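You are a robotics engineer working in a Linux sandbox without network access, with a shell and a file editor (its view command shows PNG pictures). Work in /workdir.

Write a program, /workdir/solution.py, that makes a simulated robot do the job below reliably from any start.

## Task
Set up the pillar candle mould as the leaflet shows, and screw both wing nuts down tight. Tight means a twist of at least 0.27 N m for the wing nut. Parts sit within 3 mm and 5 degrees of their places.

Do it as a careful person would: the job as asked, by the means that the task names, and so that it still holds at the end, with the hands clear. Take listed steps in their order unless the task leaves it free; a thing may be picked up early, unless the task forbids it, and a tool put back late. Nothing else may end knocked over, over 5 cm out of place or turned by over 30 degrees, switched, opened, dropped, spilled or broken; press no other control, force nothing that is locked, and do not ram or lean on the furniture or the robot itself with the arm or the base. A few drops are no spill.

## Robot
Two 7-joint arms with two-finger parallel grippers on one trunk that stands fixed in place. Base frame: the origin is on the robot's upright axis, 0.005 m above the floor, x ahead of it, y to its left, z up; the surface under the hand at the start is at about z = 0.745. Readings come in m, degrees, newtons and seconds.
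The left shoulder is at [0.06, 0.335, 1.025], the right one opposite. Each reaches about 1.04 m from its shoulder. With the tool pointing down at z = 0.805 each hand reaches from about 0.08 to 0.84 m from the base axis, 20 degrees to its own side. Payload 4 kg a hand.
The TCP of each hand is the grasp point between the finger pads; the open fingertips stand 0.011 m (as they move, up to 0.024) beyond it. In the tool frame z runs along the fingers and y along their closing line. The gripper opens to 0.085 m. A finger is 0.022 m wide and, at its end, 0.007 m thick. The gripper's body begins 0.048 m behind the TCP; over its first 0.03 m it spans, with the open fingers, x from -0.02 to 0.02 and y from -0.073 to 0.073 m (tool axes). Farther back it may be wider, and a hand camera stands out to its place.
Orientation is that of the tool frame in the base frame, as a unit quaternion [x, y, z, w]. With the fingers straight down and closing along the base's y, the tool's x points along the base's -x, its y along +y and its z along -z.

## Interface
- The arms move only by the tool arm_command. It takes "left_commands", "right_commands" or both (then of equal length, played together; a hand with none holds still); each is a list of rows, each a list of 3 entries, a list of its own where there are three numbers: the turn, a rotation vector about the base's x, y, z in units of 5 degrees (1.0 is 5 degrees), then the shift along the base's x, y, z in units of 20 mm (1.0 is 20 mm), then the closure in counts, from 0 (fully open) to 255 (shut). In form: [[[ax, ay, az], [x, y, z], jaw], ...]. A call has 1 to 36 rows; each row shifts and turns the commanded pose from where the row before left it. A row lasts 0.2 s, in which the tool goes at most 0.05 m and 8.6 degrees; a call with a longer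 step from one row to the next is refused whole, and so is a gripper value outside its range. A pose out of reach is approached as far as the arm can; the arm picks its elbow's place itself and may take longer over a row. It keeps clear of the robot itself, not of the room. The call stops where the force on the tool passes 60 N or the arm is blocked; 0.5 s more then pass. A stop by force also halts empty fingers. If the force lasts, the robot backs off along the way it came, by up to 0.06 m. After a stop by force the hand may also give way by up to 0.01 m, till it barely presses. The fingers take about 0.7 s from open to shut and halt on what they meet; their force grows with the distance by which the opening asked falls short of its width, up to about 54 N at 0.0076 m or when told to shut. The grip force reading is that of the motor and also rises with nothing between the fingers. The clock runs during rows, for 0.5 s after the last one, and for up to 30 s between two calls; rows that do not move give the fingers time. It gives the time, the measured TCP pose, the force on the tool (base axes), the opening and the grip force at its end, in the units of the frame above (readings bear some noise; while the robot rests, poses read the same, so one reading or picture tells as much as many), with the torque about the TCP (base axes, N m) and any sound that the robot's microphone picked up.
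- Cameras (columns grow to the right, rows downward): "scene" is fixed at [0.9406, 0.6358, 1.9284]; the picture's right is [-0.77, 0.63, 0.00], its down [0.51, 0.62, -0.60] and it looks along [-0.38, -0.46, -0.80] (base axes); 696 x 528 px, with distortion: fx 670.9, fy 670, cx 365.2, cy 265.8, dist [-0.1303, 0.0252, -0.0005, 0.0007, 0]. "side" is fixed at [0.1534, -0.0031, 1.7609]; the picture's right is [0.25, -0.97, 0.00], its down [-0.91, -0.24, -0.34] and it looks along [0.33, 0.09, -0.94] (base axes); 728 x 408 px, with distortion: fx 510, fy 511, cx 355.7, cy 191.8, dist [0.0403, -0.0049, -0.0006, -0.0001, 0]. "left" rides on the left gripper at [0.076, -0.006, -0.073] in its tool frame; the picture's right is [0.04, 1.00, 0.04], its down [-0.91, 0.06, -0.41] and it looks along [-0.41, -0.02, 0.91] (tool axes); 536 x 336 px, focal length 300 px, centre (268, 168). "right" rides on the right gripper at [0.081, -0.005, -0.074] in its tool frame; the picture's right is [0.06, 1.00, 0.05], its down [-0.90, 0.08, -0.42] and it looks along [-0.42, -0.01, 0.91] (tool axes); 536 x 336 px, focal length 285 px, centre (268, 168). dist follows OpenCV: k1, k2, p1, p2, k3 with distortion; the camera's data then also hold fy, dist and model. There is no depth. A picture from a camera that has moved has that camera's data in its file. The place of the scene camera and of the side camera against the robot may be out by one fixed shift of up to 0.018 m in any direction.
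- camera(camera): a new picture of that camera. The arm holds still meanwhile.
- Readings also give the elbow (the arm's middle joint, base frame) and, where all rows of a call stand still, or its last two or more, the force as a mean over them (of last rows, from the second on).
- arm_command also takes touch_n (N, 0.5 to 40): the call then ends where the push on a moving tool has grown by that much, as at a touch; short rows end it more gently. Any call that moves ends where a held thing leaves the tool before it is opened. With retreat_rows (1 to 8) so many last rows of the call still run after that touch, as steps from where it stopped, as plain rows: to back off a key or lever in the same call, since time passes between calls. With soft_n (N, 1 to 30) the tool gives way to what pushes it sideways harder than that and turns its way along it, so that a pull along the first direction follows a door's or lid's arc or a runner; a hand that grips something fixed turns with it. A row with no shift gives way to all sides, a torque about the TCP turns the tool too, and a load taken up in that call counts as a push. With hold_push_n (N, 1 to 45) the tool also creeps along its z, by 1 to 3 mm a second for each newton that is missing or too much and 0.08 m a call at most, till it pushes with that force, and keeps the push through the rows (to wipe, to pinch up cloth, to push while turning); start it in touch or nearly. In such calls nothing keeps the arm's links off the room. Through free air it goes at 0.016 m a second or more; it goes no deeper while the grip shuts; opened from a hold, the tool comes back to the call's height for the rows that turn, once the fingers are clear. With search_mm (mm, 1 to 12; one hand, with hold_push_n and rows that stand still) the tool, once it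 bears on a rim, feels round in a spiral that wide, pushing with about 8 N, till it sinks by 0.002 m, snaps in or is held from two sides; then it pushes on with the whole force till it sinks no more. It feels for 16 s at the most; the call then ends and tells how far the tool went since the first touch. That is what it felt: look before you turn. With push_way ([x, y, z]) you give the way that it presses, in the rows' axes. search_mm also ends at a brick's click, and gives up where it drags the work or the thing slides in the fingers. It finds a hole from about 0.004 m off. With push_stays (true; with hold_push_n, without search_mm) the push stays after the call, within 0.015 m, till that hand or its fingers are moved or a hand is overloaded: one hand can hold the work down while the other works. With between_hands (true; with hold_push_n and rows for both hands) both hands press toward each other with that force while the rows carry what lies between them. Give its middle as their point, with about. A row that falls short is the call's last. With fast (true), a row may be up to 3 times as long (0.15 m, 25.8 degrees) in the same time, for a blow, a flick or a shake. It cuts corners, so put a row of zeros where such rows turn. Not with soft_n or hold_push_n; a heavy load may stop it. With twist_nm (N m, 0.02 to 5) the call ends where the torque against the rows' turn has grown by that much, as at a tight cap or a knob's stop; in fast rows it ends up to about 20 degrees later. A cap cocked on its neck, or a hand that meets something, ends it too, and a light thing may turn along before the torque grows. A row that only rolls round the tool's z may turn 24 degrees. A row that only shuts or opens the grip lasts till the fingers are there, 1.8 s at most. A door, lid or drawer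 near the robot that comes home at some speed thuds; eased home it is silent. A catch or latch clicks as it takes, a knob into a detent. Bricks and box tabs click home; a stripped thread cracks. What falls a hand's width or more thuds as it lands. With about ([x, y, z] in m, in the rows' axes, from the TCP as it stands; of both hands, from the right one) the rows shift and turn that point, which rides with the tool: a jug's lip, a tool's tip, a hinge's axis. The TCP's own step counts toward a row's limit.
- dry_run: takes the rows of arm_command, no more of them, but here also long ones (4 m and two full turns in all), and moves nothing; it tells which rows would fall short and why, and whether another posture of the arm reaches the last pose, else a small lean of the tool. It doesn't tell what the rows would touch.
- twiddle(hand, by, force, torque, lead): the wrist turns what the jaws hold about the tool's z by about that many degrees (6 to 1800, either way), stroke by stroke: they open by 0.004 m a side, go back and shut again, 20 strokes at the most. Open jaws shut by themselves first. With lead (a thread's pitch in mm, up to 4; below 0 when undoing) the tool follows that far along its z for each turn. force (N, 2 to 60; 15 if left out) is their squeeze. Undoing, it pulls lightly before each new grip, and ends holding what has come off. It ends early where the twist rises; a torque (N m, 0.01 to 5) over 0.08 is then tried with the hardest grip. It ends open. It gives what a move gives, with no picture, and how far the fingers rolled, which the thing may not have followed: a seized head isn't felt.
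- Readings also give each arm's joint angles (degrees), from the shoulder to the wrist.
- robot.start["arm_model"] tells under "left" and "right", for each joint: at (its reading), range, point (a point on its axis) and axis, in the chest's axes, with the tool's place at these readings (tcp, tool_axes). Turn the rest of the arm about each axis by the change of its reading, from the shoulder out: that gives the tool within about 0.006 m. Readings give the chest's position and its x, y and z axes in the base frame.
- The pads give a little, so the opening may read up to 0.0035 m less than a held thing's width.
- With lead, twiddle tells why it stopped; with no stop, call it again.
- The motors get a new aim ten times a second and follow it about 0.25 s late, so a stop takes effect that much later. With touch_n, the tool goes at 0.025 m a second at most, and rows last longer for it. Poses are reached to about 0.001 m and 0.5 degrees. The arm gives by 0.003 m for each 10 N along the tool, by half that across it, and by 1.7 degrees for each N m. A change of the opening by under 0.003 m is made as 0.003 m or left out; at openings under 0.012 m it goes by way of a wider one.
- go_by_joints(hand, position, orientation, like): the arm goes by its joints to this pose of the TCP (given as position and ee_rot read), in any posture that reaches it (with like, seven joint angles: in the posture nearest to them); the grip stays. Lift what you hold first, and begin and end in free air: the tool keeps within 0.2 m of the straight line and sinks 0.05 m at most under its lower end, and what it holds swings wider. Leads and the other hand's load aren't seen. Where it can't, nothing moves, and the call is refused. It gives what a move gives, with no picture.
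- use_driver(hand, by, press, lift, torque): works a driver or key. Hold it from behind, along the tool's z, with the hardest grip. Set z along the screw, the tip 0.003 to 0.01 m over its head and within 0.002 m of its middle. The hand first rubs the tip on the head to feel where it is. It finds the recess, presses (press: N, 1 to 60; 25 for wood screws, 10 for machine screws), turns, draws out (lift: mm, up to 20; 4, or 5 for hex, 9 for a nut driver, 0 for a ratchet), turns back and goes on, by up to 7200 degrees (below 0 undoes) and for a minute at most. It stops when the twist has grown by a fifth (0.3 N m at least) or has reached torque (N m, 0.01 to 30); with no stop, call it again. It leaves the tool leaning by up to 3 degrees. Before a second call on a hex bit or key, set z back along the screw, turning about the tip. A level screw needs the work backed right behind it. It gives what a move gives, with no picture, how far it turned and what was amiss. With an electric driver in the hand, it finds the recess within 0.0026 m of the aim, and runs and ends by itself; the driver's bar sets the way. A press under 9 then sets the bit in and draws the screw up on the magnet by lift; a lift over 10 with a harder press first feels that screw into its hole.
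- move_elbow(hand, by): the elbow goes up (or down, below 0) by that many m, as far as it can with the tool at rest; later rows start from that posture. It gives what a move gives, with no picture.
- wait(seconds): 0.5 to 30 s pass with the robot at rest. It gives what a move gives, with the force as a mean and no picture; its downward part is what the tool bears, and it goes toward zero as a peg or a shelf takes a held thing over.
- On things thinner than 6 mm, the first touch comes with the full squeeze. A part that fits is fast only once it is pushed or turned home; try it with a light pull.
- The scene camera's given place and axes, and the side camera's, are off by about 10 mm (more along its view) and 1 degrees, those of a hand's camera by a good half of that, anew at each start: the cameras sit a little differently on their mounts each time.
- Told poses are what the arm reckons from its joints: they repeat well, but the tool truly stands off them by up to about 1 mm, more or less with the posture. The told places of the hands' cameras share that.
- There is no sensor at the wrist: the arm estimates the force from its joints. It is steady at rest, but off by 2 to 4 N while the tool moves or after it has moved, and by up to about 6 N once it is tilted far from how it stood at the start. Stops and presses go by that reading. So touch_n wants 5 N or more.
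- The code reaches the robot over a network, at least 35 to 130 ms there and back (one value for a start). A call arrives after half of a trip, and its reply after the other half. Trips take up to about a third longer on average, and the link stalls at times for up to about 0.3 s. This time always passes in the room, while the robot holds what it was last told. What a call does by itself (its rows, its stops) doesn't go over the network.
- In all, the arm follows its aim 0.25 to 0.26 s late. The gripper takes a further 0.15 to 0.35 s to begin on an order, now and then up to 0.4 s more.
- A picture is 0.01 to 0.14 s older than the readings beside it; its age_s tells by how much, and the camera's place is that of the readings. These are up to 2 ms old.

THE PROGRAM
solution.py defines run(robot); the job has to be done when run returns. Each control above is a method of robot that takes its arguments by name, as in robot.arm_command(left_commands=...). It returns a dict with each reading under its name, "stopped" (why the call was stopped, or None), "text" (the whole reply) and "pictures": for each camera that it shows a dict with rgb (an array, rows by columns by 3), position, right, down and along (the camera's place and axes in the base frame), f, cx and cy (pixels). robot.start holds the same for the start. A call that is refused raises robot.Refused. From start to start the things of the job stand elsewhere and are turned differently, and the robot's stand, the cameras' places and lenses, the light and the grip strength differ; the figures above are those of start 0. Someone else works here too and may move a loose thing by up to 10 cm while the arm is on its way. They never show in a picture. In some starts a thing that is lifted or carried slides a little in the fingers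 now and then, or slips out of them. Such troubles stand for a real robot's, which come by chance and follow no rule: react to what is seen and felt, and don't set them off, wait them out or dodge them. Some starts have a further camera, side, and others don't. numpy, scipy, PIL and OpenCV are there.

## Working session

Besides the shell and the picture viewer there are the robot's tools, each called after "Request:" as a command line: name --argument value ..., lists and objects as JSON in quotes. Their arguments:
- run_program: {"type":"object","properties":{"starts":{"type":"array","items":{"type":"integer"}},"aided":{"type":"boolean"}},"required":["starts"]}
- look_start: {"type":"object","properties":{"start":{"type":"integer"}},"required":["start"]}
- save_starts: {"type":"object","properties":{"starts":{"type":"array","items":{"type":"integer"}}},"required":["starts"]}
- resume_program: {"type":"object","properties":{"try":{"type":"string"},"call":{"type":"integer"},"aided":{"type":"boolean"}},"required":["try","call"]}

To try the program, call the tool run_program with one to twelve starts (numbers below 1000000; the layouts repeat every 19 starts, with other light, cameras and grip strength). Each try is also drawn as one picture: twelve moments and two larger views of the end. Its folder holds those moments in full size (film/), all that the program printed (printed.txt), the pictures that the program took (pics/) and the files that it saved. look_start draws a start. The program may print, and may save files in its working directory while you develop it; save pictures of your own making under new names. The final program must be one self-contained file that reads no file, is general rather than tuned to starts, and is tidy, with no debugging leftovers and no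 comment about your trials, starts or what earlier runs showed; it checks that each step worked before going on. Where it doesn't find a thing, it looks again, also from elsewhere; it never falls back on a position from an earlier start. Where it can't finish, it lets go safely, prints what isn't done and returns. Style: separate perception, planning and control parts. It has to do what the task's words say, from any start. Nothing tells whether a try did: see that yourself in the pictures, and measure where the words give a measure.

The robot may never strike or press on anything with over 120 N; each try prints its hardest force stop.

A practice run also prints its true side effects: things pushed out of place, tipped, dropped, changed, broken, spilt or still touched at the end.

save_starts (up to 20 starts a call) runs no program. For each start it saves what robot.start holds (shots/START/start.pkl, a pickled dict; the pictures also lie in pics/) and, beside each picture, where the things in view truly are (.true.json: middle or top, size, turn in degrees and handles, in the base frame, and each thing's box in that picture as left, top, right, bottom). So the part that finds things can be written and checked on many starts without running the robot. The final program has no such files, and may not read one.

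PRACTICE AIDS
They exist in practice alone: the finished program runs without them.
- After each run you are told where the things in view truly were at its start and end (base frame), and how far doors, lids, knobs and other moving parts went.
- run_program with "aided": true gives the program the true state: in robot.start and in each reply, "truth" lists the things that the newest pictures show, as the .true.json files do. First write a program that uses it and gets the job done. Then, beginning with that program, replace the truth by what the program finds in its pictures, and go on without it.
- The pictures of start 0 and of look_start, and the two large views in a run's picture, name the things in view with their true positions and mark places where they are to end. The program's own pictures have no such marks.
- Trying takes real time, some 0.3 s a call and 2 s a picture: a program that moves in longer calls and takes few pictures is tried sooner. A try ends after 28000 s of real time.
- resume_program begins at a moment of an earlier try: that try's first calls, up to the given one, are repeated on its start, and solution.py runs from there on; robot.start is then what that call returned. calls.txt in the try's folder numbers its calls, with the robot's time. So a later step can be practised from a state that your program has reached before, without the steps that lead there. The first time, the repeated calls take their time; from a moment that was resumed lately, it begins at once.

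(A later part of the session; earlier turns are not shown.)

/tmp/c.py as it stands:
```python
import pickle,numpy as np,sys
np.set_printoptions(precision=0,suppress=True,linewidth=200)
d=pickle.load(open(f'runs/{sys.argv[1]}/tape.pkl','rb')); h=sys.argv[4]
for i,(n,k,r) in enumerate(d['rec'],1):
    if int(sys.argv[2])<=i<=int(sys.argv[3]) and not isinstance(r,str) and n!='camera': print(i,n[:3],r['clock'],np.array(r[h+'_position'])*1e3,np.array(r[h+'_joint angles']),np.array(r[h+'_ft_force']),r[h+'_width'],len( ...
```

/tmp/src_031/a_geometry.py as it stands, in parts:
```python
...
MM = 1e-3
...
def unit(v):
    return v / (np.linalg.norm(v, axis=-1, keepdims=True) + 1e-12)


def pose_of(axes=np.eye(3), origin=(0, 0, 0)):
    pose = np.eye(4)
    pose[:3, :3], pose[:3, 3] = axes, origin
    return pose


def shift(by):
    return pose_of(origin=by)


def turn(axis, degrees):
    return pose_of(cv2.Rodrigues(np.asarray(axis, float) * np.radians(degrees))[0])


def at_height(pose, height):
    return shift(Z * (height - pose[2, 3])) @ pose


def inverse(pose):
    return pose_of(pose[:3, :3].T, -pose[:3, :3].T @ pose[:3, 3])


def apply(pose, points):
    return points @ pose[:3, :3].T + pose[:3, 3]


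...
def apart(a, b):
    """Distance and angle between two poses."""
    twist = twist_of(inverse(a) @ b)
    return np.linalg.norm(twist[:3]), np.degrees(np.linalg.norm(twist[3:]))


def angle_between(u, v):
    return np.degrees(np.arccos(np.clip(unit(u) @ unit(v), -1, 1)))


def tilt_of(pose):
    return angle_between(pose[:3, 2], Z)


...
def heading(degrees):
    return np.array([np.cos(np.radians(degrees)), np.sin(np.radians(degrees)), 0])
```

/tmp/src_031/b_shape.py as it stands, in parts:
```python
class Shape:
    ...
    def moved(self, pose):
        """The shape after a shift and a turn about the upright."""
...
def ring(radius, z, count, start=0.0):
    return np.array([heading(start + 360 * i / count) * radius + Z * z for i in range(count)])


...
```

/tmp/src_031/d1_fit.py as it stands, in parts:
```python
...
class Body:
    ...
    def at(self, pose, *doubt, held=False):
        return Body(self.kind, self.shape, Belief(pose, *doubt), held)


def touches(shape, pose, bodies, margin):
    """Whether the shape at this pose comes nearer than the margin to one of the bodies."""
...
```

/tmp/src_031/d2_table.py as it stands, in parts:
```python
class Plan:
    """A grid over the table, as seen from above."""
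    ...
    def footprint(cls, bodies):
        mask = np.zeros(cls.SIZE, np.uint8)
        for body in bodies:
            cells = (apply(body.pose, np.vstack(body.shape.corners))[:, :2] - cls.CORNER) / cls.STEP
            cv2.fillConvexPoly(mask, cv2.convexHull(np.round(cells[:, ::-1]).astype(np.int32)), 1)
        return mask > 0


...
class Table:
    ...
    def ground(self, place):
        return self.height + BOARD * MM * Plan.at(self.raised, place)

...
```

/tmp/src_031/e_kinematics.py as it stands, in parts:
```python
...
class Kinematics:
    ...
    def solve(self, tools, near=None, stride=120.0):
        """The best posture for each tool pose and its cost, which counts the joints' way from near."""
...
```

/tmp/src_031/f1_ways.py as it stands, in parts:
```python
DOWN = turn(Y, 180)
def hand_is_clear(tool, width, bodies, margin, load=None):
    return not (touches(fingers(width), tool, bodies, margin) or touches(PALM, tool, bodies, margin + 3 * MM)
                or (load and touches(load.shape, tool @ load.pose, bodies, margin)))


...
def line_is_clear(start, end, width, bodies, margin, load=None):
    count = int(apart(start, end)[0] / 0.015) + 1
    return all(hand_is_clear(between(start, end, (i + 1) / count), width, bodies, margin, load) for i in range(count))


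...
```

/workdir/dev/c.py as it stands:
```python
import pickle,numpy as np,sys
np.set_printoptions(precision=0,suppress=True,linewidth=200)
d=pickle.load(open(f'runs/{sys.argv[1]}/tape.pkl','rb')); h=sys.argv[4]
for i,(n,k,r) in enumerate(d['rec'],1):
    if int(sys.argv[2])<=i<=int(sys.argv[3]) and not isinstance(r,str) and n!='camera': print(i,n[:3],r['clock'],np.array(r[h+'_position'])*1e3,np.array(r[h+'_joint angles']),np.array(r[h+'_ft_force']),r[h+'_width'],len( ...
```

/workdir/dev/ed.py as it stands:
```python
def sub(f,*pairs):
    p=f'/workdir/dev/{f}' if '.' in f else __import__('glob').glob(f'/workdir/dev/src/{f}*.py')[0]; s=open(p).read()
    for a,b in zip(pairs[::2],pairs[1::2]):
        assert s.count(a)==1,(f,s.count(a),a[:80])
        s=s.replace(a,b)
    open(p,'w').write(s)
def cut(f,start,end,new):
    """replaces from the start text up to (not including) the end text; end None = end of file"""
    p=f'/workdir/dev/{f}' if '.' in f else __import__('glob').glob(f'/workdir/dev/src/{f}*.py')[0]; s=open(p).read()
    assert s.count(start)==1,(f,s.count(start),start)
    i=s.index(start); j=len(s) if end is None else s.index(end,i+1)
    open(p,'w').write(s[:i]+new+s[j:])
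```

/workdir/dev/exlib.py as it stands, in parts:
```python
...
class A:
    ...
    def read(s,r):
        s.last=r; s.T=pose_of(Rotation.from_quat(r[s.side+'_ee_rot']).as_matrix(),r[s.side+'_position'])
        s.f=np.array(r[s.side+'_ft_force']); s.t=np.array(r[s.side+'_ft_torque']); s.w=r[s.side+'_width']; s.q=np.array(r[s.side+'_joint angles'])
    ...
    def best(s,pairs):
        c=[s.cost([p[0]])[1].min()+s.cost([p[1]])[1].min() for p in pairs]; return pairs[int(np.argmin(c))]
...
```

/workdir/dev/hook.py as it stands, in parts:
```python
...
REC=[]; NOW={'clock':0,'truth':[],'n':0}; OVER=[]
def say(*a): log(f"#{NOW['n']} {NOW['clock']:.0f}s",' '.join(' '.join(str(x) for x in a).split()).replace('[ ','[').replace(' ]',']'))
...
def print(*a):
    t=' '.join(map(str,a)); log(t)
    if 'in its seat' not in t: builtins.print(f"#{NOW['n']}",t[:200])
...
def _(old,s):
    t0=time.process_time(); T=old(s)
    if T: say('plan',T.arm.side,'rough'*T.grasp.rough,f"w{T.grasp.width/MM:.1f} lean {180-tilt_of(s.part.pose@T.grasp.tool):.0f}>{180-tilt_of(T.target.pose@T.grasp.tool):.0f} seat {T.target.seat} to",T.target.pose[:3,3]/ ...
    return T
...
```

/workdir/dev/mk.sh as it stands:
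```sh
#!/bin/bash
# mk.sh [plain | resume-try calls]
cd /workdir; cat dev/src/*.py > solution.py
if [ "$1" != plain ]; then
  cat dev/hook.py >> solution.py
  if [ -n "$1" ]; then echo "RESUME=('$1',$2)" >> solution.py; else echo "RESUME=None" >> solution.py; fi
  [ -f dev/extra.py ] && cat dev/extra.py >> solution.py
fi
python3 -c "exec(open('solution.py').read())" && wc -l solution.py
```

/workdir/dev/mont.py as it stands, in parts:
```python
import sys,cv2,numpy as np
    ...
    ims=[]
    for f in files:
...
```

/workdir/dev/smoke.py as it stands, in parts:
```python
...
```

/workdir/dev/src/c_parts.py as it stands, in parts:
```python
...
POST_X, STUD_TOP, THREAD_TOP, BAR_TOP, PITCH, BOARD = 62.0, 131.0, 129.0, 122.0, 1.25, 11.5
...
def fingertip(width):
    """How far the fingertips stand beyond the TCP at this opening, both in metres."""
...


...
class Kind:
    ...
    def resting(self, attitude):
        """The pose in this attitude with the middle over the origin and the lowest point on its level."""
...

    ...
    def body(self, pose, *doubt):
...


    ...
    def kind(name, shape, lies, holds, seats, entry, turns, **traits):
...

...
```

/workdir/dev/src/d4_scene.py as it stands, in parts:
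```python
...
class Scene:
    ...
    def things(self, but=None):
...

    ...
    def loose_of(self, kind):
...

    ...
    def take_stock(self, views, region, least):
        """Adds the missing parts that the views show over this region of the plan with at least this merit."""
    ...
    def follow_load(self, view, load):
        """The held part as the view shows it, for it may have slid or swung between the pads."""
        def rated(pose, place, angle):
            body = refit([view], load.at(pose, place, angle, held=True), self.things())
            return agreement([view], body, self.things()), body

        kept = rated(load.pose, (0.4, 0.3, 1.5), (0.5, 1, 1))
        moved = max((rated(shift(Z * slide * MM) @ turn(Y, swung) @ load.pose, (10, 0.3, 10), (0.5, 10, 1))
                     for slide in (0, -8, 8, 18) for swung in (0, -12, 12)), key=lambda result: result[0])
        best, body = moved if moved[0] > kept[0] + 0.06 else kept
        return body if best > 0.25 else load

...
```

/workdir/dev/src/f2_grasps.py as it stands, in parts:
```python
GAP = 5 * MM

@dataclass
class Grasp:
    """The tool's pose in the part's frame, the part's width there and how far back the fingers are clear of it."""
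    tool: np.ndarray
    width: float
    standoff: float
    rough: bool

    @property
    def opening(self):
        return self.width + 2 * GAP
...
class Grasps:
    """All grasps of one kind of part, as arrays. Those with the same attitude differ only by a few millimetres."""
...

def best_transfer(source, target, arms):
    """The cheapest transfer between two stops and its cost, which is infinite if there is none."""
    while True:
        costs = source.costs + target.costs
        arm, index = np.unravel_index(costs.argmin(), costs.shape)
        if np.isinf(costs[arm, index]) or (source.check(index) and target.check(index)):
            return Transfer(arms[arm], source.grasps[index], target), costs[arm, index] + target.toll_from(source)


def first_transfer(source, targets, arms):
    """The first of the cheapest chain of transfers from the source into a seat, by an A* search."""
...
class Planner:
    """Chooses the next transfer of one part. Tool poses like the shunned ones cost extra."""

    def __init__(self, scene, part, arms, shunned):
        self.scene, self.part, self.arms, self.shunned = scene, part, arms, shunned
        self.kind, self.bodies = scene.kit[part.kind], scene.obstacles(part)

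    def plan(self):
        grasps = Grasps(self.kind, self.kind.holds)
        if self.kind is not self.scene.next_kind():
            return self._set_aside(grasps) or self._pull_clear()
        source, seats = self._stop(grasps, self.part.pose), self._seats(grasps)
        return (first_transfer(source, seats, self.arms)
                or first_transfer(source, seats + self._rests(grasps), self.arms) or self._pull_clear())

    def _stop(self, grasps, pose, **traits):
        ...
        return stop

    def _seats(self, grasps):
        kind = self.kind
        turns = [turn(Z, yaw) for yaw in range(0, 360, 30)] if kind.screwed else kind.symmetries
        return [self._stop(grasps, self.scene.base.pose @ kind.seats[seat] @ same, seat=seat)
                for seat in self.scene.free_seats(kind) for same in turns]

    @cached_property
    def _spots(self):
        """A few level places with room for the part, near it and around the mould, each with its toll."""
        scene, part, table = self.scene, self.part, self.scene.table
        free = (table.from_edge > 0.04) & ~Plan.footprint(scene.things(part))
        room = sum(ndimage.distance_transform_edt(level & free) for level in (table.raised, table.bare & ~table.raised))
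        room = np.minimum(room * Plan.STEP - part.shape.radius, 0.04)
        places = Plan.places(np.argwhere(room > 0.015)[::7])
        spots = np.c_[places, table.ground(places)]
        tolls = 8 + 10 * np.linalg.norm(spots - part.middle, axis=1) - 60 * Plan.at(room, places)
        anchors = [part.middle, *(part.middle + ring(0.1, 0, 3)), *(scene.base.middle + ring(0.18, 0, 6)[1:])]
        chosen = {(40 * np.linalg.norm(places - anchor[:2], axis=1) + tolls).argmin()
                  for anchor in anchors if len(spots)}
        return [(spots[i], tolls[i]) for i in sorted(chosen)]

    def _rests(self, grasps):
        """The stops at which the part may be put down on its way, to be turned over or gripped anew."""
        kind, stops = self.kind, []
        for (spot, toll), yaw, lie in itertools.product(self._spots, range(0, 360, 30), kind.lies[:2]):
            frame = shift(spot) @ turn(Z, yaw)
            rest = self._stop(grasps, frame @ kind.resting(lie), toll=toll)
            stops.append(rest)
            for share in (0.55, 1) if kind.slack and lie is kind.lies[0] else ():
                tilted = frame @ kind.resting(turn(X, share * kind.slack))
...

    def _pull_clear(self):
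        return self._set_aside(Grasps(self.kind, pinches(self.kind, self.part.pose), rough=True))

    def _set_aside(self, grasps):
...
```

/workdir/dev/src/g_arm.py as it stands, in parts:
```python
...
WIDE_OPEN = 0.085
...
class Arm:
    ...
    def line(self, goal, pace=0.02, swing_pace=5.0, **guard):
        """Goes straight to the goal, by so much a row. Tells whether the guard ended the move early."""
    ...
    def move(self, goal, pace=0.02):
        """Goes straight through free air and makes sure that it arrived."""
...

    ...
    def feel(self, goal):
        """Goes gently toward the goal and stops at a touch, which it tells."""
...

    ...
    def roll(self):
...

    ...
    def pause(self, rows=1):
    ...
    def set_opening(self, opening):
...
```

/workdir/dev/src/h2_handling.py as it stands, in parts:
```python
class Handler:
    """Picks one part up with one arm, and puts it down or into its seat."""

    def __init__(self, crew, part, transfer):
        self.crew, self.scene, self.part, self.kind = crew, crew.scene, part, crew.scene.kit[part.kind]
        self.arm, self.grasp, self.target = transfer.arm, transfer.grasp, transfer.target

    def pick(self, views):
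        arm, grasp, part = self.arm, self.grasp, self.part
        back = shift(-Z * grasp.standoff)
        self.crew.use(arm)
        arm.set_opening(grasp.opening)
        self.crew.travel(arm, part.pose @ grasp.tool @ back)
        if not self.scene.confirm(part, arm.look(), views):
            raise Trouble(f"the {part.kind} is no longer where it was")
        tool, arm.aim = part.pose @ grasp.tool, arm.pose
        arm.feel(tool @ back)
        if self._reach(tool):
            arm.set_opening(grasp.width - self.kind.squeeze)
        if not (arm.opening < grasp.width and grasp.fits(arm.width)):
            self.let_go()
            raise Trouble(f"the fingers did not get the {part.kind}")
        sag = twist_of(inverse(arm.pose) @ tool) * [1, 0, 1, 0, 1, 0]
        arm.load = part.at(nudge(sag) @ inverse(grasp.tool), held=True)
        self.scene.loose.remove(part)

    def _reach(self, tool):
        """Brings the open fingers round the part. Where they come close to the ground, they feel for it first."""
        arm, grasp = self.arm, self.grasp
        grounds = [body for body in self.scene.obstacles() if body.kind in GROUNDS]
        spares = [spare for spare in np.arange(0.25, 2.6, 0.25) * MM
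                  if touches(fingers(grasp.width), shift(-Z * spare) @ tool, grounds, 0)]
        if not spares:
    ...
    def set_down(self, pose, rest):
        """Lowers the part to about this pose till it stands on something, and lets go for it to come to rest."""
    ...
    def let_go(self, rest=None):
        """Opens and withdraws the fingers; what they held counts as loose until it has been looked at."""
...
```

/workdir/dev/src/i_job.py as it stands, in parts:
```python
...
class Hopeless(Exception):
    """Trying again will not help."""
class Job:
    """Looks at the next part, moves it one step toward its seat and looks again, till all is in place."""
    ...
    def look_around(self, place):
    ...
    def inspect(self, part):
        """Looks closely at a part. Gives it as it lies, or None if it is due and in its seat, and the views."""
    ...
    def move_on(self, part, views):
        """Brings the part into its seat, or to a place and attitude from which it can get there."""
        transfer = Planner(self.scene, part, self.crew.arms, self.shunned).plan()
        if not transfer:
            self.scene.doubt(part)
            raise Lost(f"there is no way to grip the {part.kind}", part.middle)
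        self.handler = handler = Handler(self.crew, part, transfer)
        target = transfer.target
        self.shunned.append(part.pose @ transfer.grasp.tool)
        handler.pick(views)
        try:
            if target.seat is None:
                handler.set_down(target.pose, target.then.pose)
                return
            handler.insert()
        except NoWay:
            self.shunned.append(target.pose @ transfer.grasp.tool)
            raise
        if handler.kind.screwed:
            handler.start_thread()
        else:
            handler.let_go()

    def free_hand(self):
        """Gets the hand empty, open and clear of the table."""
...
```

```bash
cd /workdir; python3 dev/c.py 038_start42 605 618 left | cut -c1-230; python3 dev/mont.py view/a.png 4 1.2 runs/038_start42/ov/0{601,607}_*.jpg;  python3 dev/c.py 038_start37 93 103 right | cut -c1-230; python3 dev/c.py 038_start37 122 130 right | cut -c1-230
```

```text
605 go_ 909.9 [ 561. -111.  808.] [ 33.  60. -12.  54.   4.  64. -28.] [1. 0. 1.] 0.0491 0 [ 561. -110.  808.] 
606 arm 910.7 [ 561. -110.  808.] [ 33.  60. -12.  54.   4.  64. -28.] [1. 0. 1.] 0.0491 1 [0. 0. 0.] 
608 arm 911.5 [ 561. -110.  808.] [ 33.  60. -13.  54.   4.  64. -28.] [1. 0. 1.] 0.0491 1 [-0. -0.  0.] 
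609 arm 913.1 [ 560. -114.  786.] [ 32.  62. -14.  54.   5.  61. -29.] [2. 0. 2.] 0.0491 5 [ -1.  -3. -23.] 
610 arm 914.0 [ 560. -114.  782.] [ 33.  62. -14.  54.   5.  61. -29.] [-1.  2.  5.] 0.0497 2 [ 0.  0. -7.] 
611 arm 914.8 [ 559. -113.  783.] [ 32.  62. -14.  55.   5.  61. -29.] [-0.  2.  1.] 0.0491 1 [0. 0. 5.] 
612 arm 916.3 [ 562. -117.  794.] [ 32.  62. -14.  54.   5.  62. -29.] [0. 0. 5.] 0.0189 1 [0. 0. 0.] stopped in row 1 (left hand): 
613 arm 918.0 [ 562. -116.  795.] [ 32.  61. -14.  55.   5.  61. -29.] [0. 1. 2.] 0.05 1 [0. 0. 0.] 
614 arm 919.3 [ 562. -112.  815.] [ 32.  60. -14.  54.   5.  64. -29.] [ 1.  0. -0.] 0.05 3 [ 1.  4. 25.] 
615 arm 920.9 [ 562. -112.  942.] [ 33.  54. -14.  42.   4.  81. -30.] [ 1.  2. -0.] 0.05 5 [  0.   0. 127.] 
616 arm 922.2 [ 562. -112.  944.] [ 33.  54. -14.  42.   4.  81. -30.] [1. 2. 1.] 0.0853 1 [0. 0. 0.] 
617 arm 923.8 [ 562. -112.  944.] [ 33.  54. -14.  42.   4.  81. -30.] [1. 2. 1.] 0.0067 1 [0. 0. 0.] 
618 arm 924.9 [ 562. -112.  944.] [ 33.  54. -14.  42.   4.  81. -30.] [1. 2. 0.] 0.0067 3 [0. 0. 0.] 
123 arm 226.5 [ 542. -157.  799.] [ 17.  45. -13.  91.  23.  48. -22.] [1. 0. 1.] 0.0464 1 [-0.  0.  0.] 
124 arm 228.1 [ 543. -160.  778.] [ 17.  47. -12.  92.  23.  45. -23.] [ 1.  1. -0.] 0.0464 5 [  1.  -3. -22.] 
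125 arm 229.1 [ 543. -159.  773.] [ 17.  47. -12.  92.  24.  45. -23.] [0. 0. 5.] 0.0464 2 [ 0.  0. -7.] 
126 arm 230.0 [ 543. -160.  774.] [ 17.  47. -12.  92.  24.  45. -23.] [ 2.  0. -1.] 0.0464 1 [0. 0. 4.] 
127 arm 231.4 [ 544. -158.  778.] [ 17.  47. -12.  91.  23.  45. -22.] [2. 3. 7.] 0.0108 1 [0. 0. 0.] 
128 arm 232.3 [ 542. -160.  778.] [ 17.  47. -12.  92.  23.  45. -22.] [1. 1. 1.] 0.0108 1 [0. 0. 4.] 
129 arm 233.8 [ 543. -159.  778.] [ 17.  47. -12.  92.  23.  45. -22.] [1. 1. 0.] 0.0464 1 [0. 0. 0.] 
130 arm 235.0 [ 542. -156.  803.] [ 17.  44. -13.  91.  22.  48. -22.] [1. 0. 0.] 0.0464 3 [-1.  3. 24.] Traceback (most recent call last):
  File "/workdir/dev/c.py", line 5, in <module>
    if int(sys.argv[2])<=i<=int(sys.argv[3]) and not isinstance(r,str) and n!='camera': print(i,n[:3],r['clock'],np.array(r[h+'_position'])*1e3,np.array(r[h+'_joint angles']),np.array(r[h+'_ft_force']),r[h+'_width'],len(k.get(h+'_commands',[])),np.array(k['position'])*1e3 if 'position' in k else np.sum([x[1] for x in k[h+'_commands']],0)*20,(r['stopped'] or '')[:30])
                                                                                                                                                                                                                                                                                                                               ~^^^^^^^^^^^^^^^
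KeyError: 'right_commands'
```

View /workdir/view/a.png

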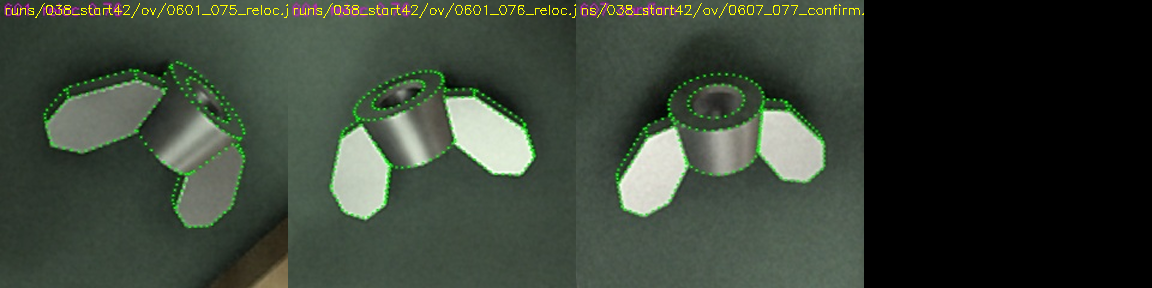

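```bash
cd /workdir/dev; cat > /tmp/e.py <<'EOF'
from ed import *
sub('d4','''        best, body = moved if moved[0] > kept[0] + 0.06 else kept
''','''        best, body = moved if moved[0] > max(kept[0] + 0.06, 0.45) else kept
''')
sub('f2','''def best_transfer(source, target, arms):''','''@dataclass
class Push:
    """A level stroke that slides a part along. The grasp sets the fingers behind it; the target is where it ends."""
    arm: object
    grasp: Grasp
    target: np.ndarray
    stroke: np.ndarray


def best_transfer(source, target, arms):''',
'''    """Chooses the next transfer of one part. Tool''','''    """Chooses the next transfer or push of one part. Tool''',
'''        source, seats = self._stop(grasps, self.part.pose), self._seats(grasps)
        return (first_transfer(source, seats, self.arms)
                or first_transfer(source, seats + self._rests(grasps), self.arms) or self._pull_clear())
''','''        push = self.kind.screwed and tilt_of(self.part.pose) > 45 and self._push_clear()
        if push and any(self._is_blocked(unit(self.part.pose[:3, 0] * [side, side, 0]) * 0.017) for side in (-1, 1)):
            return push
        source, seats = self._stop(grasps, self.part.pose), self._seats(grasps)
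        return (first_transfer(source, seats, self.arms)
                or first_transfer(source, seats + self._rests(grasps), self.arms) or push or self._pull_clear())
''',
'''    def plan(self):
''','''    def plan(self):
        """The next move, or None. A lying nut with no room for a finger beside a wing is first pushed clear."""
''',
'''    @cached_property
    def _spots(self):
        """A few level places with room for the part, near it and around the mould, each with its toll."""
        scene, part, table = self.scene, self.part, self.scene.table
        free = (table.from_edge > 0.04) & ~Plan.footprint(scene.things(part))
        room = sum(ndimage.distance_transform_edt(level & free) for level in (table.raised, table.bare & ~table.raised))
        room = np.minimum(room * Plan.STEP - part.shape.radius, 0.04)
        places = Plan.places(np.argwhere(room > 0.015)[::7])
        spots = np.c_[places, table.ground(places)]
        tolls = 8 + 10 * np.linalg.norm(spots - part.middle, axis=1) - 60 * Plan.at(room, places)
''','''    @cached_property
    def _room(self):
        """For each cell of the plan, how much free and level ground the part would have around it there."""
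        table = self.scene.table
        free = (table.from_edge > 0.04) & ~Plan.footprint(self.scene.things(self.part))
        room = sum(ndimage.distance_transform_edt(level & free) for level in (table.raised, table.bare & ~table.raised))
        return np.minimum(room * Plan.STEP - self.part.shape.radius, 0.04)

    @cached_property
    def _spots(self):
        """A few level places with room for the part, near it and around the mould, each with its toll."""
        scene, part = self.scene, self.part
        places = Plan.places(np.argwhere(self._room > 0.015)[::7])
        spots = np.c_[places, scene.table.ground(places)]
        tolls = 8 + 10 * np.linalg.norm(spots - part.middle, axis=1) - 60 * Plan.at(self._room, places)
''',
'''    def _pull_clear(self):
''','''    def _is_blocked(self, way):
        """Whether the part meets something as it slides by so much."""
        return any(touches(self.part.shape, shift(way * share + Z * 4 * MM) @ self.part.pose, self.bodies, MM)
                   for share in (0.25, 0.5, 0.75, 1))

    def _pushes(self):
        """The pushes that slide the part into the open, each with its cost."""
        part, table, opening = self.part, self.scene.table, 2 * GAP
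        skin, heart = apply(part.pose, part.shape.skin), apply(part.pose, part.shape.heart)
        for yaw, length in itertools.product(range(0, 360, 15), (0.035, 0.055)):
            way = heading(yaw)
            end, behind = heart + way * length, ((heart - skin) @ way).max() + 0.021
            room = Plan.at(self._room, end)
            if room < 0.015 or table.ground(end) != table.ground(heart) or self._is_blocked(way * length):
                continue
            stroke = way * (behind + length - 0.02)
            for side, tips in itertools.product((-90, 90), table.height + np.array([3, BOARD + 3]) * MM):
                tool = at_height(shift(heart - way * behind), tips + fingertip(opening)) @ turn(Z, yaw + side) @ DOWN
                if (tips > skin[:, 2].max() or not line_is_clear(shift(stroke) @ tool, tool, opening, self.bodies, 2 * MM)
                        or any(apart(tool, other)[0] < 0.015 for other in self.shunned)):
                    continue
                grasp = Grasp(inverse(part.pose) @ tool, 0, 0.025, True)
                for arm in self.arms:
                    discomfort = arm.kinematics.solve([tool, shift(stroke) @ tool])[1].mean()
                    yield discomfort + 150 * length - 200 * room, Push(arm, grasp, shift(way * length) @ part.pose, stroke)

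    def _push_clear(self):
        cost, push = min(self._pushes(), key=lambda option: option[0], default=(np.inf, None))
        return push if np.isfinite(cost) else None

    def _pull_clear(self):
''')
sub('h2','''    """Picks one part up with one arm, and puts it down or into its seat."""
''','''    """With one arm, pushes a part along, or picks it up and puts it down or into its seat."""
''','''    def pick(self, views):
        arm, grasp, part = self.arm, self.grasp, self.part
        back = shift(-Z * grasp.standoff)
''','''    def _approach(self, views):
        """Brings the open fingers near the part and looks at it once more; gives the tool's pose for the grasp."""
        arm, grasp, part = self.arm, self.grasp, self.part
        back = shift(-Z * grasp.standoff)
''','''        arm.feel(tool @ back)
        if self._reach(tool):
''','''        arm.feel(tool @ back)
        return tool

    def push(self, views, stroke):
        """Feels for the ground behind the part and makes the stroke just above it."""
        arm, tool = self.arm, self._approach(views)
        arm.feel(shift(-Z * 7 * MM) @ tool)
        arm.line(at_height(tool, arm.pose[2, 3] + 1.5 * MM))
        arm.feel(shift(stroke) @ arm.aim)
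        self.part.belief.pose = self.target
        self.let_go()

    def pick(self, views):
        arm, grasp, part, tool = self.arm, self.grasp, self.part, self._approach(views)
        if self._reach(tool):
''')
sub('i_','''        transfer = Planner(self.scene, part, self.crew.arms, self.shunned).plan()
        if not transfer:
''','''        move = Planner(self.scene, part, self.crew.arms, self.shunned).plan()
        if not move:
''','''        self.handler = handler = Handler(self.crew, part, transfer)
        target = transfer.target
        self.shunned.append(part.pose @ transfer.grasp.tool)
        handler.pick(views)
''','''        self.handler = handler = Handler(self.crew, part, move)
        target = move.target
        self.shunned.append(part.pose @ move.grasp.tool)
        if isinstance(move, Push):
            handler.push(views, move.stroke)
            return
        handler.pick(views)
''','''target.pose @ transfer.grasp.tool)''','''target.pose @ move.grasp.tool)''')
EOF
PYTHONPATH=. python3 /tmp/e.py; cd ..
python3 - <<'EOF'
s=open('/workdir/dev/hook.py').read()
s=s.replace("    if T: say('plan',","    if isinstance(T,Push): say('plan push',T.arm.side,T.stroke/MM,f'tips {((s.part.pose@T.grasp.tool)[2,3]-fingertip(.01)-s.scene.table.height)/MM:.0f} {time.process_time()-t0:.0f}s')\n    elif T: say('plan',")
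open('/workdir/dev/hook.py','w').write(s)
EOF
cat > dev/lean.py <<'EOF'

def _lean_test(job):
    s=job.scene; crew=job.crew; kind=s.kit['nut']; rng=np.random.default_rng(int(abs(s.scale*1e6)))
    job.take_stock(); part=s.loose_of(kind)[0]; s.next_kind=lambda:kind
    def find(part):
        for _ in range(3):
            try: return job.inspect(part)
            except Lost as e:
                res.append('?'); old=list(s.loose); job.look_around(e.place); new=[p for p in s.loose if p not in old and p.kind=='nut']
                if not new: raise Hopeless('nut gone')
                part=new[0]
        raise Hopeless('nut gone')
    res=[]
    try:
      while len(REC)<900:
        try:
            part,views=find(part)
            T=Planner(s,part,crew.arms,job.shunned).plan()
            if not T: raise Hopeless('no plan')
            job.shunned.append(part.pose@T.grasp.tool); roll=abs(90-angle_between(part.pose[:3,0],Z))
            if isinstance(T,Push):
                res.append(f'push{roll:.0f}'); job.handler=h=Handler(crew,part,T); h.push(views,T.stroke); continue
            if not T.grasp.rough:
                T=Planner(s,part,crew.arms,[])._set_aside(Grasps(kind,kind.holds))
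                for _ in range(400):
                    b=[s.table.wood,s.table.wood,s.base][rng.integers(3)]
                    q=rng.integers(4); P=b.pose@turn(Z,90*q); half=np.roll(np.ptp(b.shape.bounds,axis=0)[:2],q)/2
                    lie=kind.lies[1] if tilt_of(part.pose)>60 else turn(X,60)
                    rest=turn(Z,rng.uniform(-45,45)+180*rng.integers(2))@kind.resting(lie); x0=apply(rest,kind.shape.skin)[:,0].min()
                    pose=P@shift([half[0]-rng.uniform(-6,9)*MM-x0,rng.uniform(-1,1)*(half[1]-.03),8*MM])@rest; tool=pose@T.grasp.tool
                    if (Plan.at(s.table.from_edge,pose[:3,3])>.07 and np.isfinite(T.arm.kinematics.solve([tool])[1][0])
                        and hand_is_clear(tool,.05,[t for t in s.things(part) if t is not s.base],.025) and hand_is_clear(shift(Z*.008)@tool,.05,[s.base],.004)): break
                else: raise Hopeless('no spot')
                job.handler=h=Handler(crew,part,T); h.pick(views); h.set_down(pose,shift(-Z*6*MM)@pose); part=s.loose[0]; res.append('.'); job.shunned.clear(); continue
            job.handler=h=Handler(crew,part,T); c=T.grasp.tool[:3,1]
            res.append(f"th{np.degrees(np.arctan2(abs(c[0]),abs(c[2]))):.0f}/r{roll:.0f}")
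            h.pick(views); res[-1]+=f'/w{T.arm.width/MM:.0f}'
            h.set_down(T.target.pose,T.target.then.pose)
        except Trouble as e:
            res.append(f'!{len(REC)}'+str(e)[4:22]); job.free_hand()
        part=s.loose[0] if part not in s.loose else part
        arm=crew.active; arm.set_opening(6*MM); arm.pause(3)
        if arm.width>9*MM: res.append('JAM'); break
        arm.set_opening(WIDE_OPEN)
    finally: builtins.print(f'scale {s.scale:.3f}',' '.join(res))
Job.work=_lean_test
Job.undone=lambda s:['(practice harness)']
EOF
cp dev/lean.py dev/extra.py; dev/mk.sh; awk 'length>120{print FILENAME": "FNR": "length}' dev/src/*.py
cat > /tmp/pt.py <<'EOF'
def _test(job):
    s=job.scene; kind=s.kit['nut']; b=s.table.wood; s.next_kind=lambda:kind
    for q in range(4):
        P=b.pose@turn(Z,90*q)
        if P[0,0]>0.7: best=P; half=np.roll(np.ptp(b.shape.bounds,axis=0)[:2],q)[0]/2
    for gap in (0.5,8,15,19):
        out=[]
        for yaw in range(-90,91,30):
            rest=turn(Z,yaw)@kind.resting(kind.lies[1]); x0=apply(rest,kind.shape.skin)[:,0].min()
            part=kind.body(best@shift([half+gap*MM-x0,0,0])@rest); s.loose=[part]; t0=time.time()
            T=Planner(s,part,job.crew.arms,[]).plan()
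            out.append(f"{yaw}:"+(f"push {angle_between(T.stroke,best[:3,0]):.0f}° {np.linalg.norm(T.stroke)/MM:.0f} h{((part.pose@T.grasp.tool)[2,3]-fingertip(.01)-s.table.height)/MM:.0f}" if isinstance(T,Push) else 'rough' if T.grasp.rough else 'ok')+f' {time.time()-t0:.1f}s')
        builtins.print('gap',gap,' | '.join(out),flush=True)
    raise End
Job.advance=_test
EOF
rm dev/extra.py; dev/mk.sh; OMP_NUM_THREADS=1 OPENBLAS_NUM_THREADS=1 python3 dev/smoke.py 035_start100 /tmp/pt.py
```

```text
2583 solution.py
dev/src/f2_grasps.py: 260: 122
dev/src/f2_grasps.py: 266: 123
2536 solution.py
gap 0.5 -90:push 11° 50 h14 0.2s | -60:push 41° 56 h14 0.3s | -30:push 56° 52 h14 0.2s | 0:rough 5.3s | 30:push 41° 48 h14 0.2s | 60:push 26° 48 h15 0.2s | 90:push 26° 48 h14 0.2s
gap 8 -90:ok 3.7s | -60:rough 4.8s | -30:rough 4.9s | 0:rough 4.9s | 30:rough 4.6s | 60:ok 4.9s | 90:ok 5.2s
gap 15 -90:ok 3.7s | -60:ok 3.9s | -30:rough 4.6s | 0:rough 4.4s | 30:rough 4.2s | 60:ok 5.3s | 90:ok 4.9s
gap 19 -90:ok 3.8s | -60:ok 3.8s | -30:ok 3.6s | 0:ok 3.6s | 30:ok 5.1s | 60:ok 5.2s | 90:ok 4.9s
end 52 
```

```bash
cd /workdir; ls dev/extra.py; cat > /tmp/pt2.py <<'EOF'
def _test(job):
    s=job.scene; kind=s.kit['nut']; b=s.table.wood; s.next_kind=lambda:kind; table=s.table
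    for q in range(4):
        P=b.pose@turn(Z,90*q)
        if P[0,0]>0.7: best=P; half=np.roll(np.ptp(b.shape.bounds,axis=0)[:2],q)[0]/2
    rest=kind.resting(kind.lies[1]); x0=apply(rest,kind.shape.skin)[:,0].min()
    part=kind.body(best@shift([half+8*MM-x0,0,0])@rest); s.loose=[part]; pl=Planner(s,part,job.crew.arms,[])
    skin, heart = apply(part.pose, part.shape.skin), apply(part.pose, part.shape.heart)
    builtins.print(heart/MM,table.height,skin[:,2].max(),s.scale,b.pose[2,3])
    for yaw in range(-90,91,30):
        way=heading(yaw); length=.035
        end, behind = heart + way * length, ((heart - skin) @ way).max() + 0.021
        stroke = way * (behind + length - 0.02)
        tool = at_height(shift(heart - way * behind), table.height+14.5*MM + fingertip(.01)) @ turn(Z, yaw + 90) @ DOWN
        builtins.print(yaw,Plan.at(pl._room,end),table.ground(end),table.ground(heart),pl._is_blocked(way*length),[x.kind for x in pl.bodies if not line_is_clear(shift(stroke) @ tool, tool, .01, [x], 2 * MM)],[a.kinematics.solve([tool])[1] for a in job.crew.arms])
    raise End
Job.advance=_test
EOF
OMP_NUM_THREADS=1 OPENBLAS_NUM_THREADS=1 python3 dev/smoke.py 035_start100 /tmp/pt2.py
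```

```text
[ 767.4 -142.6  750.1] 0.7436559450230826 0.7611382267927523 0.9381897427715974 0.7436559450230826
-90 0.004107667066135873 0.7436559450230826 0.7436559450230826 False [] [array([inf]), array([inf])]
-60 0.020107667066135874 0.7436559450230826 0.7436559450230826 False [] [array([inf]), array([inf])]
-30 0.03410766706613587 0.7436559450230826 0.7436559450230826 False [] [array([inf]), array([0.5])]
0 0.03614336997062348 0.7436559450230826 0.7436559450230826 False [] [array([inf]), array([0.3])]
30 0.03152750759486564 0.7436559450230826 0.7436559450230826 False [] [array([inf]), array([0.2])]
60 0.016107667066135877 0.7436559450230826 0.7436559450230826 False [] [array([inf]), array([0.1])]
90 0.00010766706613587335 0.7436559450230826 0.7436559450230826 False [] [array([inf]), array([0.7])]
end 52 ls: cannot access 'dev/extra.py': No such file or directory
```

```bash
cd /workdir/dev; cat > /tmp/e.py <<'EOF'
from ed import *
cut('f2','    def _pushes(self):','    def _push_clear(self):','''    def _ways_out(self):
        """The ways by which the part can slide over level ground into the open, each with its cost."""
        place, table = self.part.middle, self.scene.table
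        for way in np.vstack([ring(length, 0, 24) for length in (0.035, 0.055)]):
            room = Plan.at(self._room, place + way)
            if room > 0.015 and table.ground(place + way) == table.ground(place) and not self._is_blocked(way):
                yield way, 150 * np.linalg.norm(way) - 200 * room

    def _pushes(self):
        """The pushes along those ways, just over the table or a board, each with its cost."""
        part, opening = self.part, 2 * GAP
        skin, heart = apply(part.pose, part.shape.skin), apply(part.pose, part.shape.heart)
        levels = self.scene.table.height + np.array([3, BOARD + 3]) * MM
        for (way, cost), side, level in itertools.product(self._ways_out(), (-1, 1), levels[levels < skin[:, 2].max()]):
            ahead = unit(way)
            start = heart + ahead * (((skin - heart) @ ahead).min() - 0.021)
            stroke = heart + way - 0.02 * ahead - start
            tool = pose_of(np.c_[np.cross(Z, side * ahead), side * ahead, -Z], [*start[:2], level + fingertip(opening)])
            if (all(apart(tool, other)[0] > 0.015 for other in self.shunned)
                    and line_is_clear(shift(stroke) @ tool, tool, opening, self.bodies, 2 * MM)):
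                grasp = Grasp(inverse(part.pose) @ tool, width=0, standoff=0.025, rough=True)
                for arm in self.arms:
                    discomfort = arm.kinematics.solve([tool, shift(stroke) @ tool])[1].mean()
                    yield Push(arm, grasp, shift(way) @ part.pose, stroke), cost + discomfort

''')
sub('f2','''        cost, push = min(self._pushes(), key=lambda option: option[0], default=(np.inf, None))
''','''        push, cost = min(self._pushes(), key=lambda option: option[1], default=(None, np.inf))
''')
EOF
PYTHONPATH=. python3 /tmp/e.py; cd ..; dev/mk.sh; awk 'length>120{print FILENAME": "FNR": "length}' dev/src/*.py; sed -n '/def _is_blocked/,/def _pull_clear/p' dev/src/f2_grasps.py; sed -i 's/if P\[0,0\]>0.7/if P[1,0]<-0.7/' /tmp/pt.py; OMP_NUM_THREADS=1 OPENBLAS_NUM_THREADS=1 python3 dev/smoke.py 035_start100 /tmp/pt.py; cp dev/lean.py dev/extra.py; dev/mk.sh
```

```text
2540 solution.py
    def _is_blocked(self, way):
        """Whether the part meets something as it slides by so much."""
        return any(touches(self.part.shape, shift(way * share + Z * 4 * MM) @ self.part.pose, self.bodies, MM)
                   for share in (0.25, 0.5, 0.75, 1))

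    def _ways_out(self):
        """The ways by which the part can slide over level ground into the open, each with its cost."""
        place, table = self.part.middle, self.scene.table
        for way in np.vstack([ring(length, 0, 24) for length in (0.035, 0.055)]):
            room = Plan.at(self._room, place + way)
            if room > 0.015 and table.ground(place + way) == table.ground(place) and not self._is_blocked(way):
                yield way, 150 * np.linalg.norm(way) - 200 * room

    def _pushes(self):
        """The pushes along those ways, just over the table or a board, each with its cost."""
        part, opening = self.part, 2 * GAP
        skin, heart = apply(part.pose, part.shape.skin), apply(part.pose, part.shape.heart)
        levels = self.scene.table.height + np.array([3, BOARD + 3]) * MM
        for (way, cost), side, level in itertools.product(self._ways_out(), (-1, 1), levels[levels < skin[:, 2].max()]):
            ahead = unit(way)
            start = heart + ahead * (((skin - heart) @ ahead).min() - 0.021)
            stroke = heart + way - 0.02 * ahead - start
            tool = pose_of(np.c_[np.cross(Z, side * ahead), side * ahead, -Z], [*start[:2], level + fingertip(opening)])
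            if (all(apart(tool, other)[0] > 0.015 for other in self.shunned)
                    and line_is_clear(shift(stroke) @ tool, tool, opening, self.bodies, 2 * MM)):
                grasp = Grasp(inverse(part.pose) @ tool, width=0, standoff=0.025, rough=True)
                for arm in self.arms:
                    discomfort = arm.kinematics.solve([tool, shift(stroke) @ tool])[1].mean()
                    yield Push(arm, grasp, shift(way) @ part.pose, stroke), cost + discomfort

    def _push_clear(self):
        push, cost = min(self._pushes(), key=lambda option: option[1], default=(None, np.inf))
        return push if np.isfinite(cost) else None

    def _pull_clear(self):
gap 0.5 -90:push 19° 71 h15 0.2s | -60:push 4° 52 h15 0.2s | -30:push 11° 56 h14 0.2s | 0:push 4° 55 h14 0.2s | 30:push 4° 52 h14 0.2s | 60:push 4° 48 h14 0.2s | 90:push 4° 48 h14 0.2s
gap 8 -90:ok 3.6s | -60:push 11° 54 h14 0.2s | -30:push 4° 56 h14 0.2s | 0:push 11° 54 h14 0.3s | 30:push 4° 52 h14 0.2s | 60:push 4° 48 h14 0.2s | 90:ok 3.6s
gap 15 -90:ok 3.6s | -60:ok 3.8s | -30:push 19° 54 h14 0.3s | 0:push 19° 56 h14 0.3s | 30:push 19° 54 h14 0.3s | 60:ok 3.7s | 90:ok 3.9s
gap 19 -90:ok 3.8s | -60:ok 3.9s | -30:ok 3.7s | 0:ok 4.1s | 30:ok 3.7s | 60:ok 3.7s | 90:ok 3.6s
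end 52 
2587 solution.py
```

Request:
run_program --starts '[118,37,42,102]' --aided true

```text
start 118: the program ran to its end; ended at 1476 s after 920 calls; force stops 0; side effects: none; picture: runs/039_start118/film.png
truly, at the start (base frame, m): mould base middle [0.464, -0.015, 0.824], turned -151.0 degrees; wick pin middle [0.542, 0.374, 0.829], turned -9.0 degrees; mould half middle [0.417, 0.239, 0.819], turned 13.0 degrees; mould half middle [0.432, 0.408, 0.819], turned 145.0 degrees; clamp band middle [0.441, -0.267, 0.78], turned 76.0 degrees; top bar middle [0.559, -0.299, 0.78], turned -157.0 degrees; wing nut middle [0.362, -0.29, 0.775], turned 82.0 degrees; wing nut middle [0.603, -0.342, 0.772], turned 21.0 degrees; mould clamp board middle [0.48, -0.267, 0.767], turned -105.0 degrees; mould half board middle [0.519, 0.282, 0.763], turned -94.0 degrees
truly, at the end (base frame, m): mould base middle [0.464, -0.015, 0.824], turned -151.0 degrees; wick pin middle [0.542, 0.374, 0.829], turned -9.0 degrees; mould half middle [0.417, 0.239, 0.819], turned 13.0 degrees; mould half middle [0.432, 0.408, 0.819], turned 145.0 degrees; clamp band middle [0.442, -0.267, 0.78], turned 76.0 degrees; top bar middle [0.56, -0.298, 0.78], turned -157.0 degrees; wing nut middle [0.532, -0.073, 0.764], turned -81.0 degrees; wing nut middle [0.4, -0.403, 0.764], turned 103.0 degrees; mould clamp board middle [0.481, -0.267, 0.767], turned -104.0 degrees
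scale 1.022 . push0 . push1 . push0 . push21 . push20 . push17 . push2 . push0 . push0 . push1 . ? ? th34/r0/w15 . push0 . push0 . push0 . push0 . push0 . push0 .
#920 Not done: (practice harness).

start 37: the program ran to its end; ended at 953 s after 544 calls; force stops 1, the hardest at 60 N; side effects: none; picture: runs/039_start37/film.png
truly, at the start (base frame, m): mould base middle [0.525, -0.014, 0.81], turned 53.0 degrees; wick pin middle [0.403, 0.179, 0.816], turned -38.0 degrees; mould half middle [0.438, 0.329, 0.807], turned 116.0 degrees; mould half middle [0.565, 0.189, 0.807], turned -168.0 degrees; clamp band middle [0.445, -0.448, 0.767], turned -23.0 degrees; top bar middle [0.645, -0.313, 0.774], turned -91.0 degrees; wing nut middle [0.521, -0.445, 0.757], turned -87.0 degrees; wing nut middle [0.549, -0.333, 0.766], turned -171.0 degrees; mould clamp board middle [0.559, -0.311, 0.759], turned -91.0 degrees; mould half board middle [0.5, 0.29, 0.754], turned -92.0 degrees; mould leaflet middle [0.815, -0.025, 0.881], turned -84.0 degrees
truly, at the end (base frame, m): mould base middle [0.525, -0.014, 0.81], turned 53.0 degrees; wick pin middle [0.403, 0.179, 0.816], turned -38.0 degrees; mould half middle [0.438, 0.329, 0.807], turned 116.0 degrees; mould half middle [0.565, 0.189, 0.807], turned -168.0 degrees; clamp band middle [0.445, -0.448, 0.767], turned -23.0 degrees; top bar middle [0.645, -0.313, 0.774], turned -91.0 degrees; wing nut middle [0.571, -0.149, 0.755], turned -87.0 degrees; wing nut middle [0.549, -0.333, 0.766], turned -171.0 degrees
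scale 0.944 push21 ? . push1 ? . th37/r1/w15 . push0 ? . push22 ? push0 ? . push1 ? push0 ? push0 ?
#542 Giving up: nut gone.
#544 Not done: (practice harness).

start 42: the program ran to its end; ended at 1502 s after 910 calls; force stops 0; side effects: none; picture: runs/039_start42/film.png
truly, at the start (base frame, m): mould base middle [0.464, -0.015, 0.824], turned -151.0 degrees; wick pin middle [0.542, 0.374, 0.829], turned -9.0 degrees; mould half middle [0.417, 0.239, 0.819], turned 13.0 degrees; mould half middle [0.432, 0.408, 0.819], turned 145.0 degrees; clamp band middle [0.441, -0.267, 0.78], turned 76.0 degrees; top bar middle [0.559, -0.299, 0.78], turned -157.0 degrees; wing nut middle [0.362, -0.29, 0.775], turned 82.0 degrees; wing nut middle [0.605, -0.342, 0.77], turned 15.0 degrees; mould clamp board middle [0.48, -0.267, 0.767], turned -105.0 degrees; mould half board middle [0.519, 0.282, 0.763], turned -94.0 degrees
truly, at the end (base frame, m): mould base middle [0.464, -0.015, 0.824], turned -151.0 degrees; wick pin middle [0.542, 0.374, 0.829], turned -9.0 degrees; mould half middle [0.417, 0.239, 0.819], turned 13.0 degrees; mould half middle [0.432, 0.408, 0.819], turned 145.0 degrees; clamp band middle [0.439, -0.272, 0.78], turned 76.0 degrees; top bar middle [0.557, -0.304, 0.78], turned -157.0 degrees; wing nut middle [0.614, -0.141, 0.764], turned -69.0 degrees; wing nut middle [0.609, -0.346, 0.766], turned 16.0 degrees; mould clamp board middle [0.478, -0.273, 0.767], turned -105.0 degrees
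scale 1.024 . push21 ? . push1 . ? . push0 . push20 . push0 . push0 . push22 . push0 . push17 . push0 . push20 . push0 . push0 . push0 . push1 . push1 . push0
#910 Not done: (practice harness).

start 102: the program ran to its end; ended at 961 s after 597 calls; force stops 0; side effects: none; picture: runs/039_start102/film.png
truly, at the start (base frame, m): mould base middle [0.608, -0.101, 0.808], turned 161.0 degrees; wick pin middle [0.683, 0.164, 0.813], turned -101.0 degrees; mould half middle [0.531, 0.287, 0.804], turned -38.0 degrees; mould half middle [0.589, 0.037, 0.759], turned -172.0 degrees; clamp band middle [0.486, -0.426, 0.768], turned 35.0 degrees; top bar middle [0.626, -0.369, 0.771], turned -91.0 degrees; wing nut middle [0.596, -0.215, 0.752], turned 41.0 degrees; wing nut middle [0.4, -0.43, 0.754], turned 77.0 degrees; mould clamp board middle [0.549, -0.367, 0.756], turned -91.0 degrees; mould half board middle [0.603, 0.239, 0.751], turned -98.0 degrees
truly, at the end (base frame, m): mould base middle [0.608, -0.101, 0.808], turned 161.0 degrees; wick pin middle [0.683, 0.164, 0.813], turned -101.0 degrees; mould half middle [0.531, 0.287, 0.804], turned -38.0 degrees; mould half middle [0.589, 0.037, 0.759], turned -172.0 degrees; clamp band middle [0.486, -0.427, 0.768], turned 35.0 degrees; top bar middle [0.626, -0.369, 0.771], turned -91.0 degrees; wing nut middle [0.514, -0.204, 0.752], turned 56.0 degrees; wing nut middle [0.399, -0.428, 0.752], turned 79.0 degrees
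scale 0.953 push1 ? push0 ? . push0 push0 ? . push1 . push21 push0 ? push0 ? . push0 ? push0 ? push0 . push23 ? push0 ?
#595 Giving up: nut gone.
#597 Not done: (practice harness).
```

```bash
cd /workdir; sed -n 2,16p runs/039_start102/ov/log.txt | cut -c1-130; python3 dev/c.py 039_start102 62 72 right | cut -c1-150;  grep -B6 -A2 "!! stopped" runs/039_start37/ov/log.txt | cut -c1-150; grep -A2 "plan push" runs/039_start42/ov/log.txt | grep reloc | cut -c1-70
```

```text
#63 129s relocate nut 0.71 2 moved [-0.4 -0. -1.6] err [-1.1 -0.2 -0.6] t97/97
#63 129s plan push right [-25.1 43.5 0.] tips 15 0s
#67 134s confirm True 0.72 [-0.1 0. 0.2] err [-1.2 -0.1 -0.3] t97/97
#69 137s touch push [0.2 -0.2 2.8]
#81 153s relocate nut 0.06 2 moved [15. -11.1 -1.7] err [-2.6 18. -1.3] t109/114
#88 163s stock ['nut [593.7 -213.8] t114']
#94 170s relocate nut 0.65 2 moved [0.3 -0. 0.5] err [-1.1 0.2 0.6] t114/114
#94 170s plan push right [47. 27.2 0.] tips 14 0s
#98 182s confirm True 0.77 [-0.1 0.1 0.1] err [-1.2 0.4 0.7] t114/114
#100 186s touch push [0.3 -0.1 2.9]
#111 201s relocate nut 0.28 2 moved [-4.7 -8.3 1.3] err [14.6 3.5 0.9] t10/97
#116 209s relocate nut 0.24 3 moved [-5.4 -8. 1.4] err [13.8 3.7 1.] t9/97
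#121 219s relocate nut 0.23 4 moved [-4.8 -8.3 1.6] err [14.4 3.4 1.2] t11/97
#128 230s stock ['nut [604.5 -207.9] t106']
#134 237s relocate nut 0.72 2 moved [0.4 -0.6 0.] err [-0.1 -0.5 0.2] t98/97
62 arm 129.4 [ 557. -225.  820.] [ 23.  38.   0. 103.  33.  36.  11.] [ 1. -2. -1.] 0.0851 1 [0. 0. 0.] 
64 arm 131.5 [ 557. -225.  819.] [ 23.  38.   0. 103.  33.  36.  11.] [ 1. -2. -1.] 0.0107 1 [0. 0. 0.] 
65 go_ 133.3 [ 612. -245.  810.] [  0.  48. -15.  80.  14.  54.  11.] [ 1. -1. -1.] 0.0107 0 [ 612. -245.  810.] 
66 arm 134.2 [ 612. -245.  810.] [  0.  48. -15.  80.  14.  54.  11.] [ 1. -1. -1.] 0.0107 1 [0. 0. 0.] 
68 arm 135.1 [ 612. -245.  810.] [  0.  48. -15.  80.  14.  53.  11.] [ 0. -2. -2.] 0.0107 1 [-0.  0.  0.] 
69 arm 137.4 [ 612. -245.  781.] [  0.  51. -14.  81.  14.  50.  11.] [-0.  0.  2.] 0.0107 7 [  0.   0. -32.] stopped in row 7 (right hand):
70 arm 138.2 [ 612. -245.  782.] [  0.  51. -14.  81.  14.  50.  11.] [ 1. -1. -0.] 0.0107 1 [0. 0. 2.] 
71 arm 141.0 [ 587. -202.  785.] [  6.  49. -14.  85.  14.  48.   6.] [ 1. -3.  2.] 0.0107 11 [-25.  44.   0.] 
72 arm 141.8 [ 586. -200.  785.] [  6.  49. -14.  85.  14.  48.   6.] [ 1. -2. -1.] 0.0107 1 [0. 0. 2.] 
#177 333s feel True [0.6 -0. 9.3] f [-0.2 -1.5 1.9]
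#189 348s relocate nut 0.75 2 moved [-1.2 3.1 -1.6] err [0.1 0.8 -0.1] t97/97
#189 348s plan right rough w30.5 lean 20>20 seat None to [456.3 -125.8 756.5] t97 5s
#195 371s confirm True 0.75 [0.2 -0.4 -0.1] err [0.3 0.5 -0.2] t97/97
#200 378s pick w15.2 [-0.1 -1.4 -2.2]
#204 382s load nut 0.26 [-0.2 -0.1 -2.5] [-0. 0.9 -0.3] err [6.1 -4.9 1.9] t97/99
#206 385s !! stopped:stopped in row 5 (right hand): the force on the tool passed its limit at 60 N (the readings are from after the stop); the command
#206 385s feel True [-0.2 -1.2 7.3] f [0.1 -0.4 1.9]
#219 403s relocate nut 0.75 2 moved [-5.6 1.9 -0.2] err [0.4 0.9 0.] t97/97
#587 956s relocate nut 0.71 2 moved [-3. -12.6 0.] err [-0. 0.3 -0.7] 
#678 1103s relocate nut 0.77 2 moved [-1.2 -6. -0.7] err [-0.3 -0.6 -0
#728 1195s relocate nut 0.70 2 moved [-1. -0.4 -1.3] err [-0.4 -0.2 -0
```

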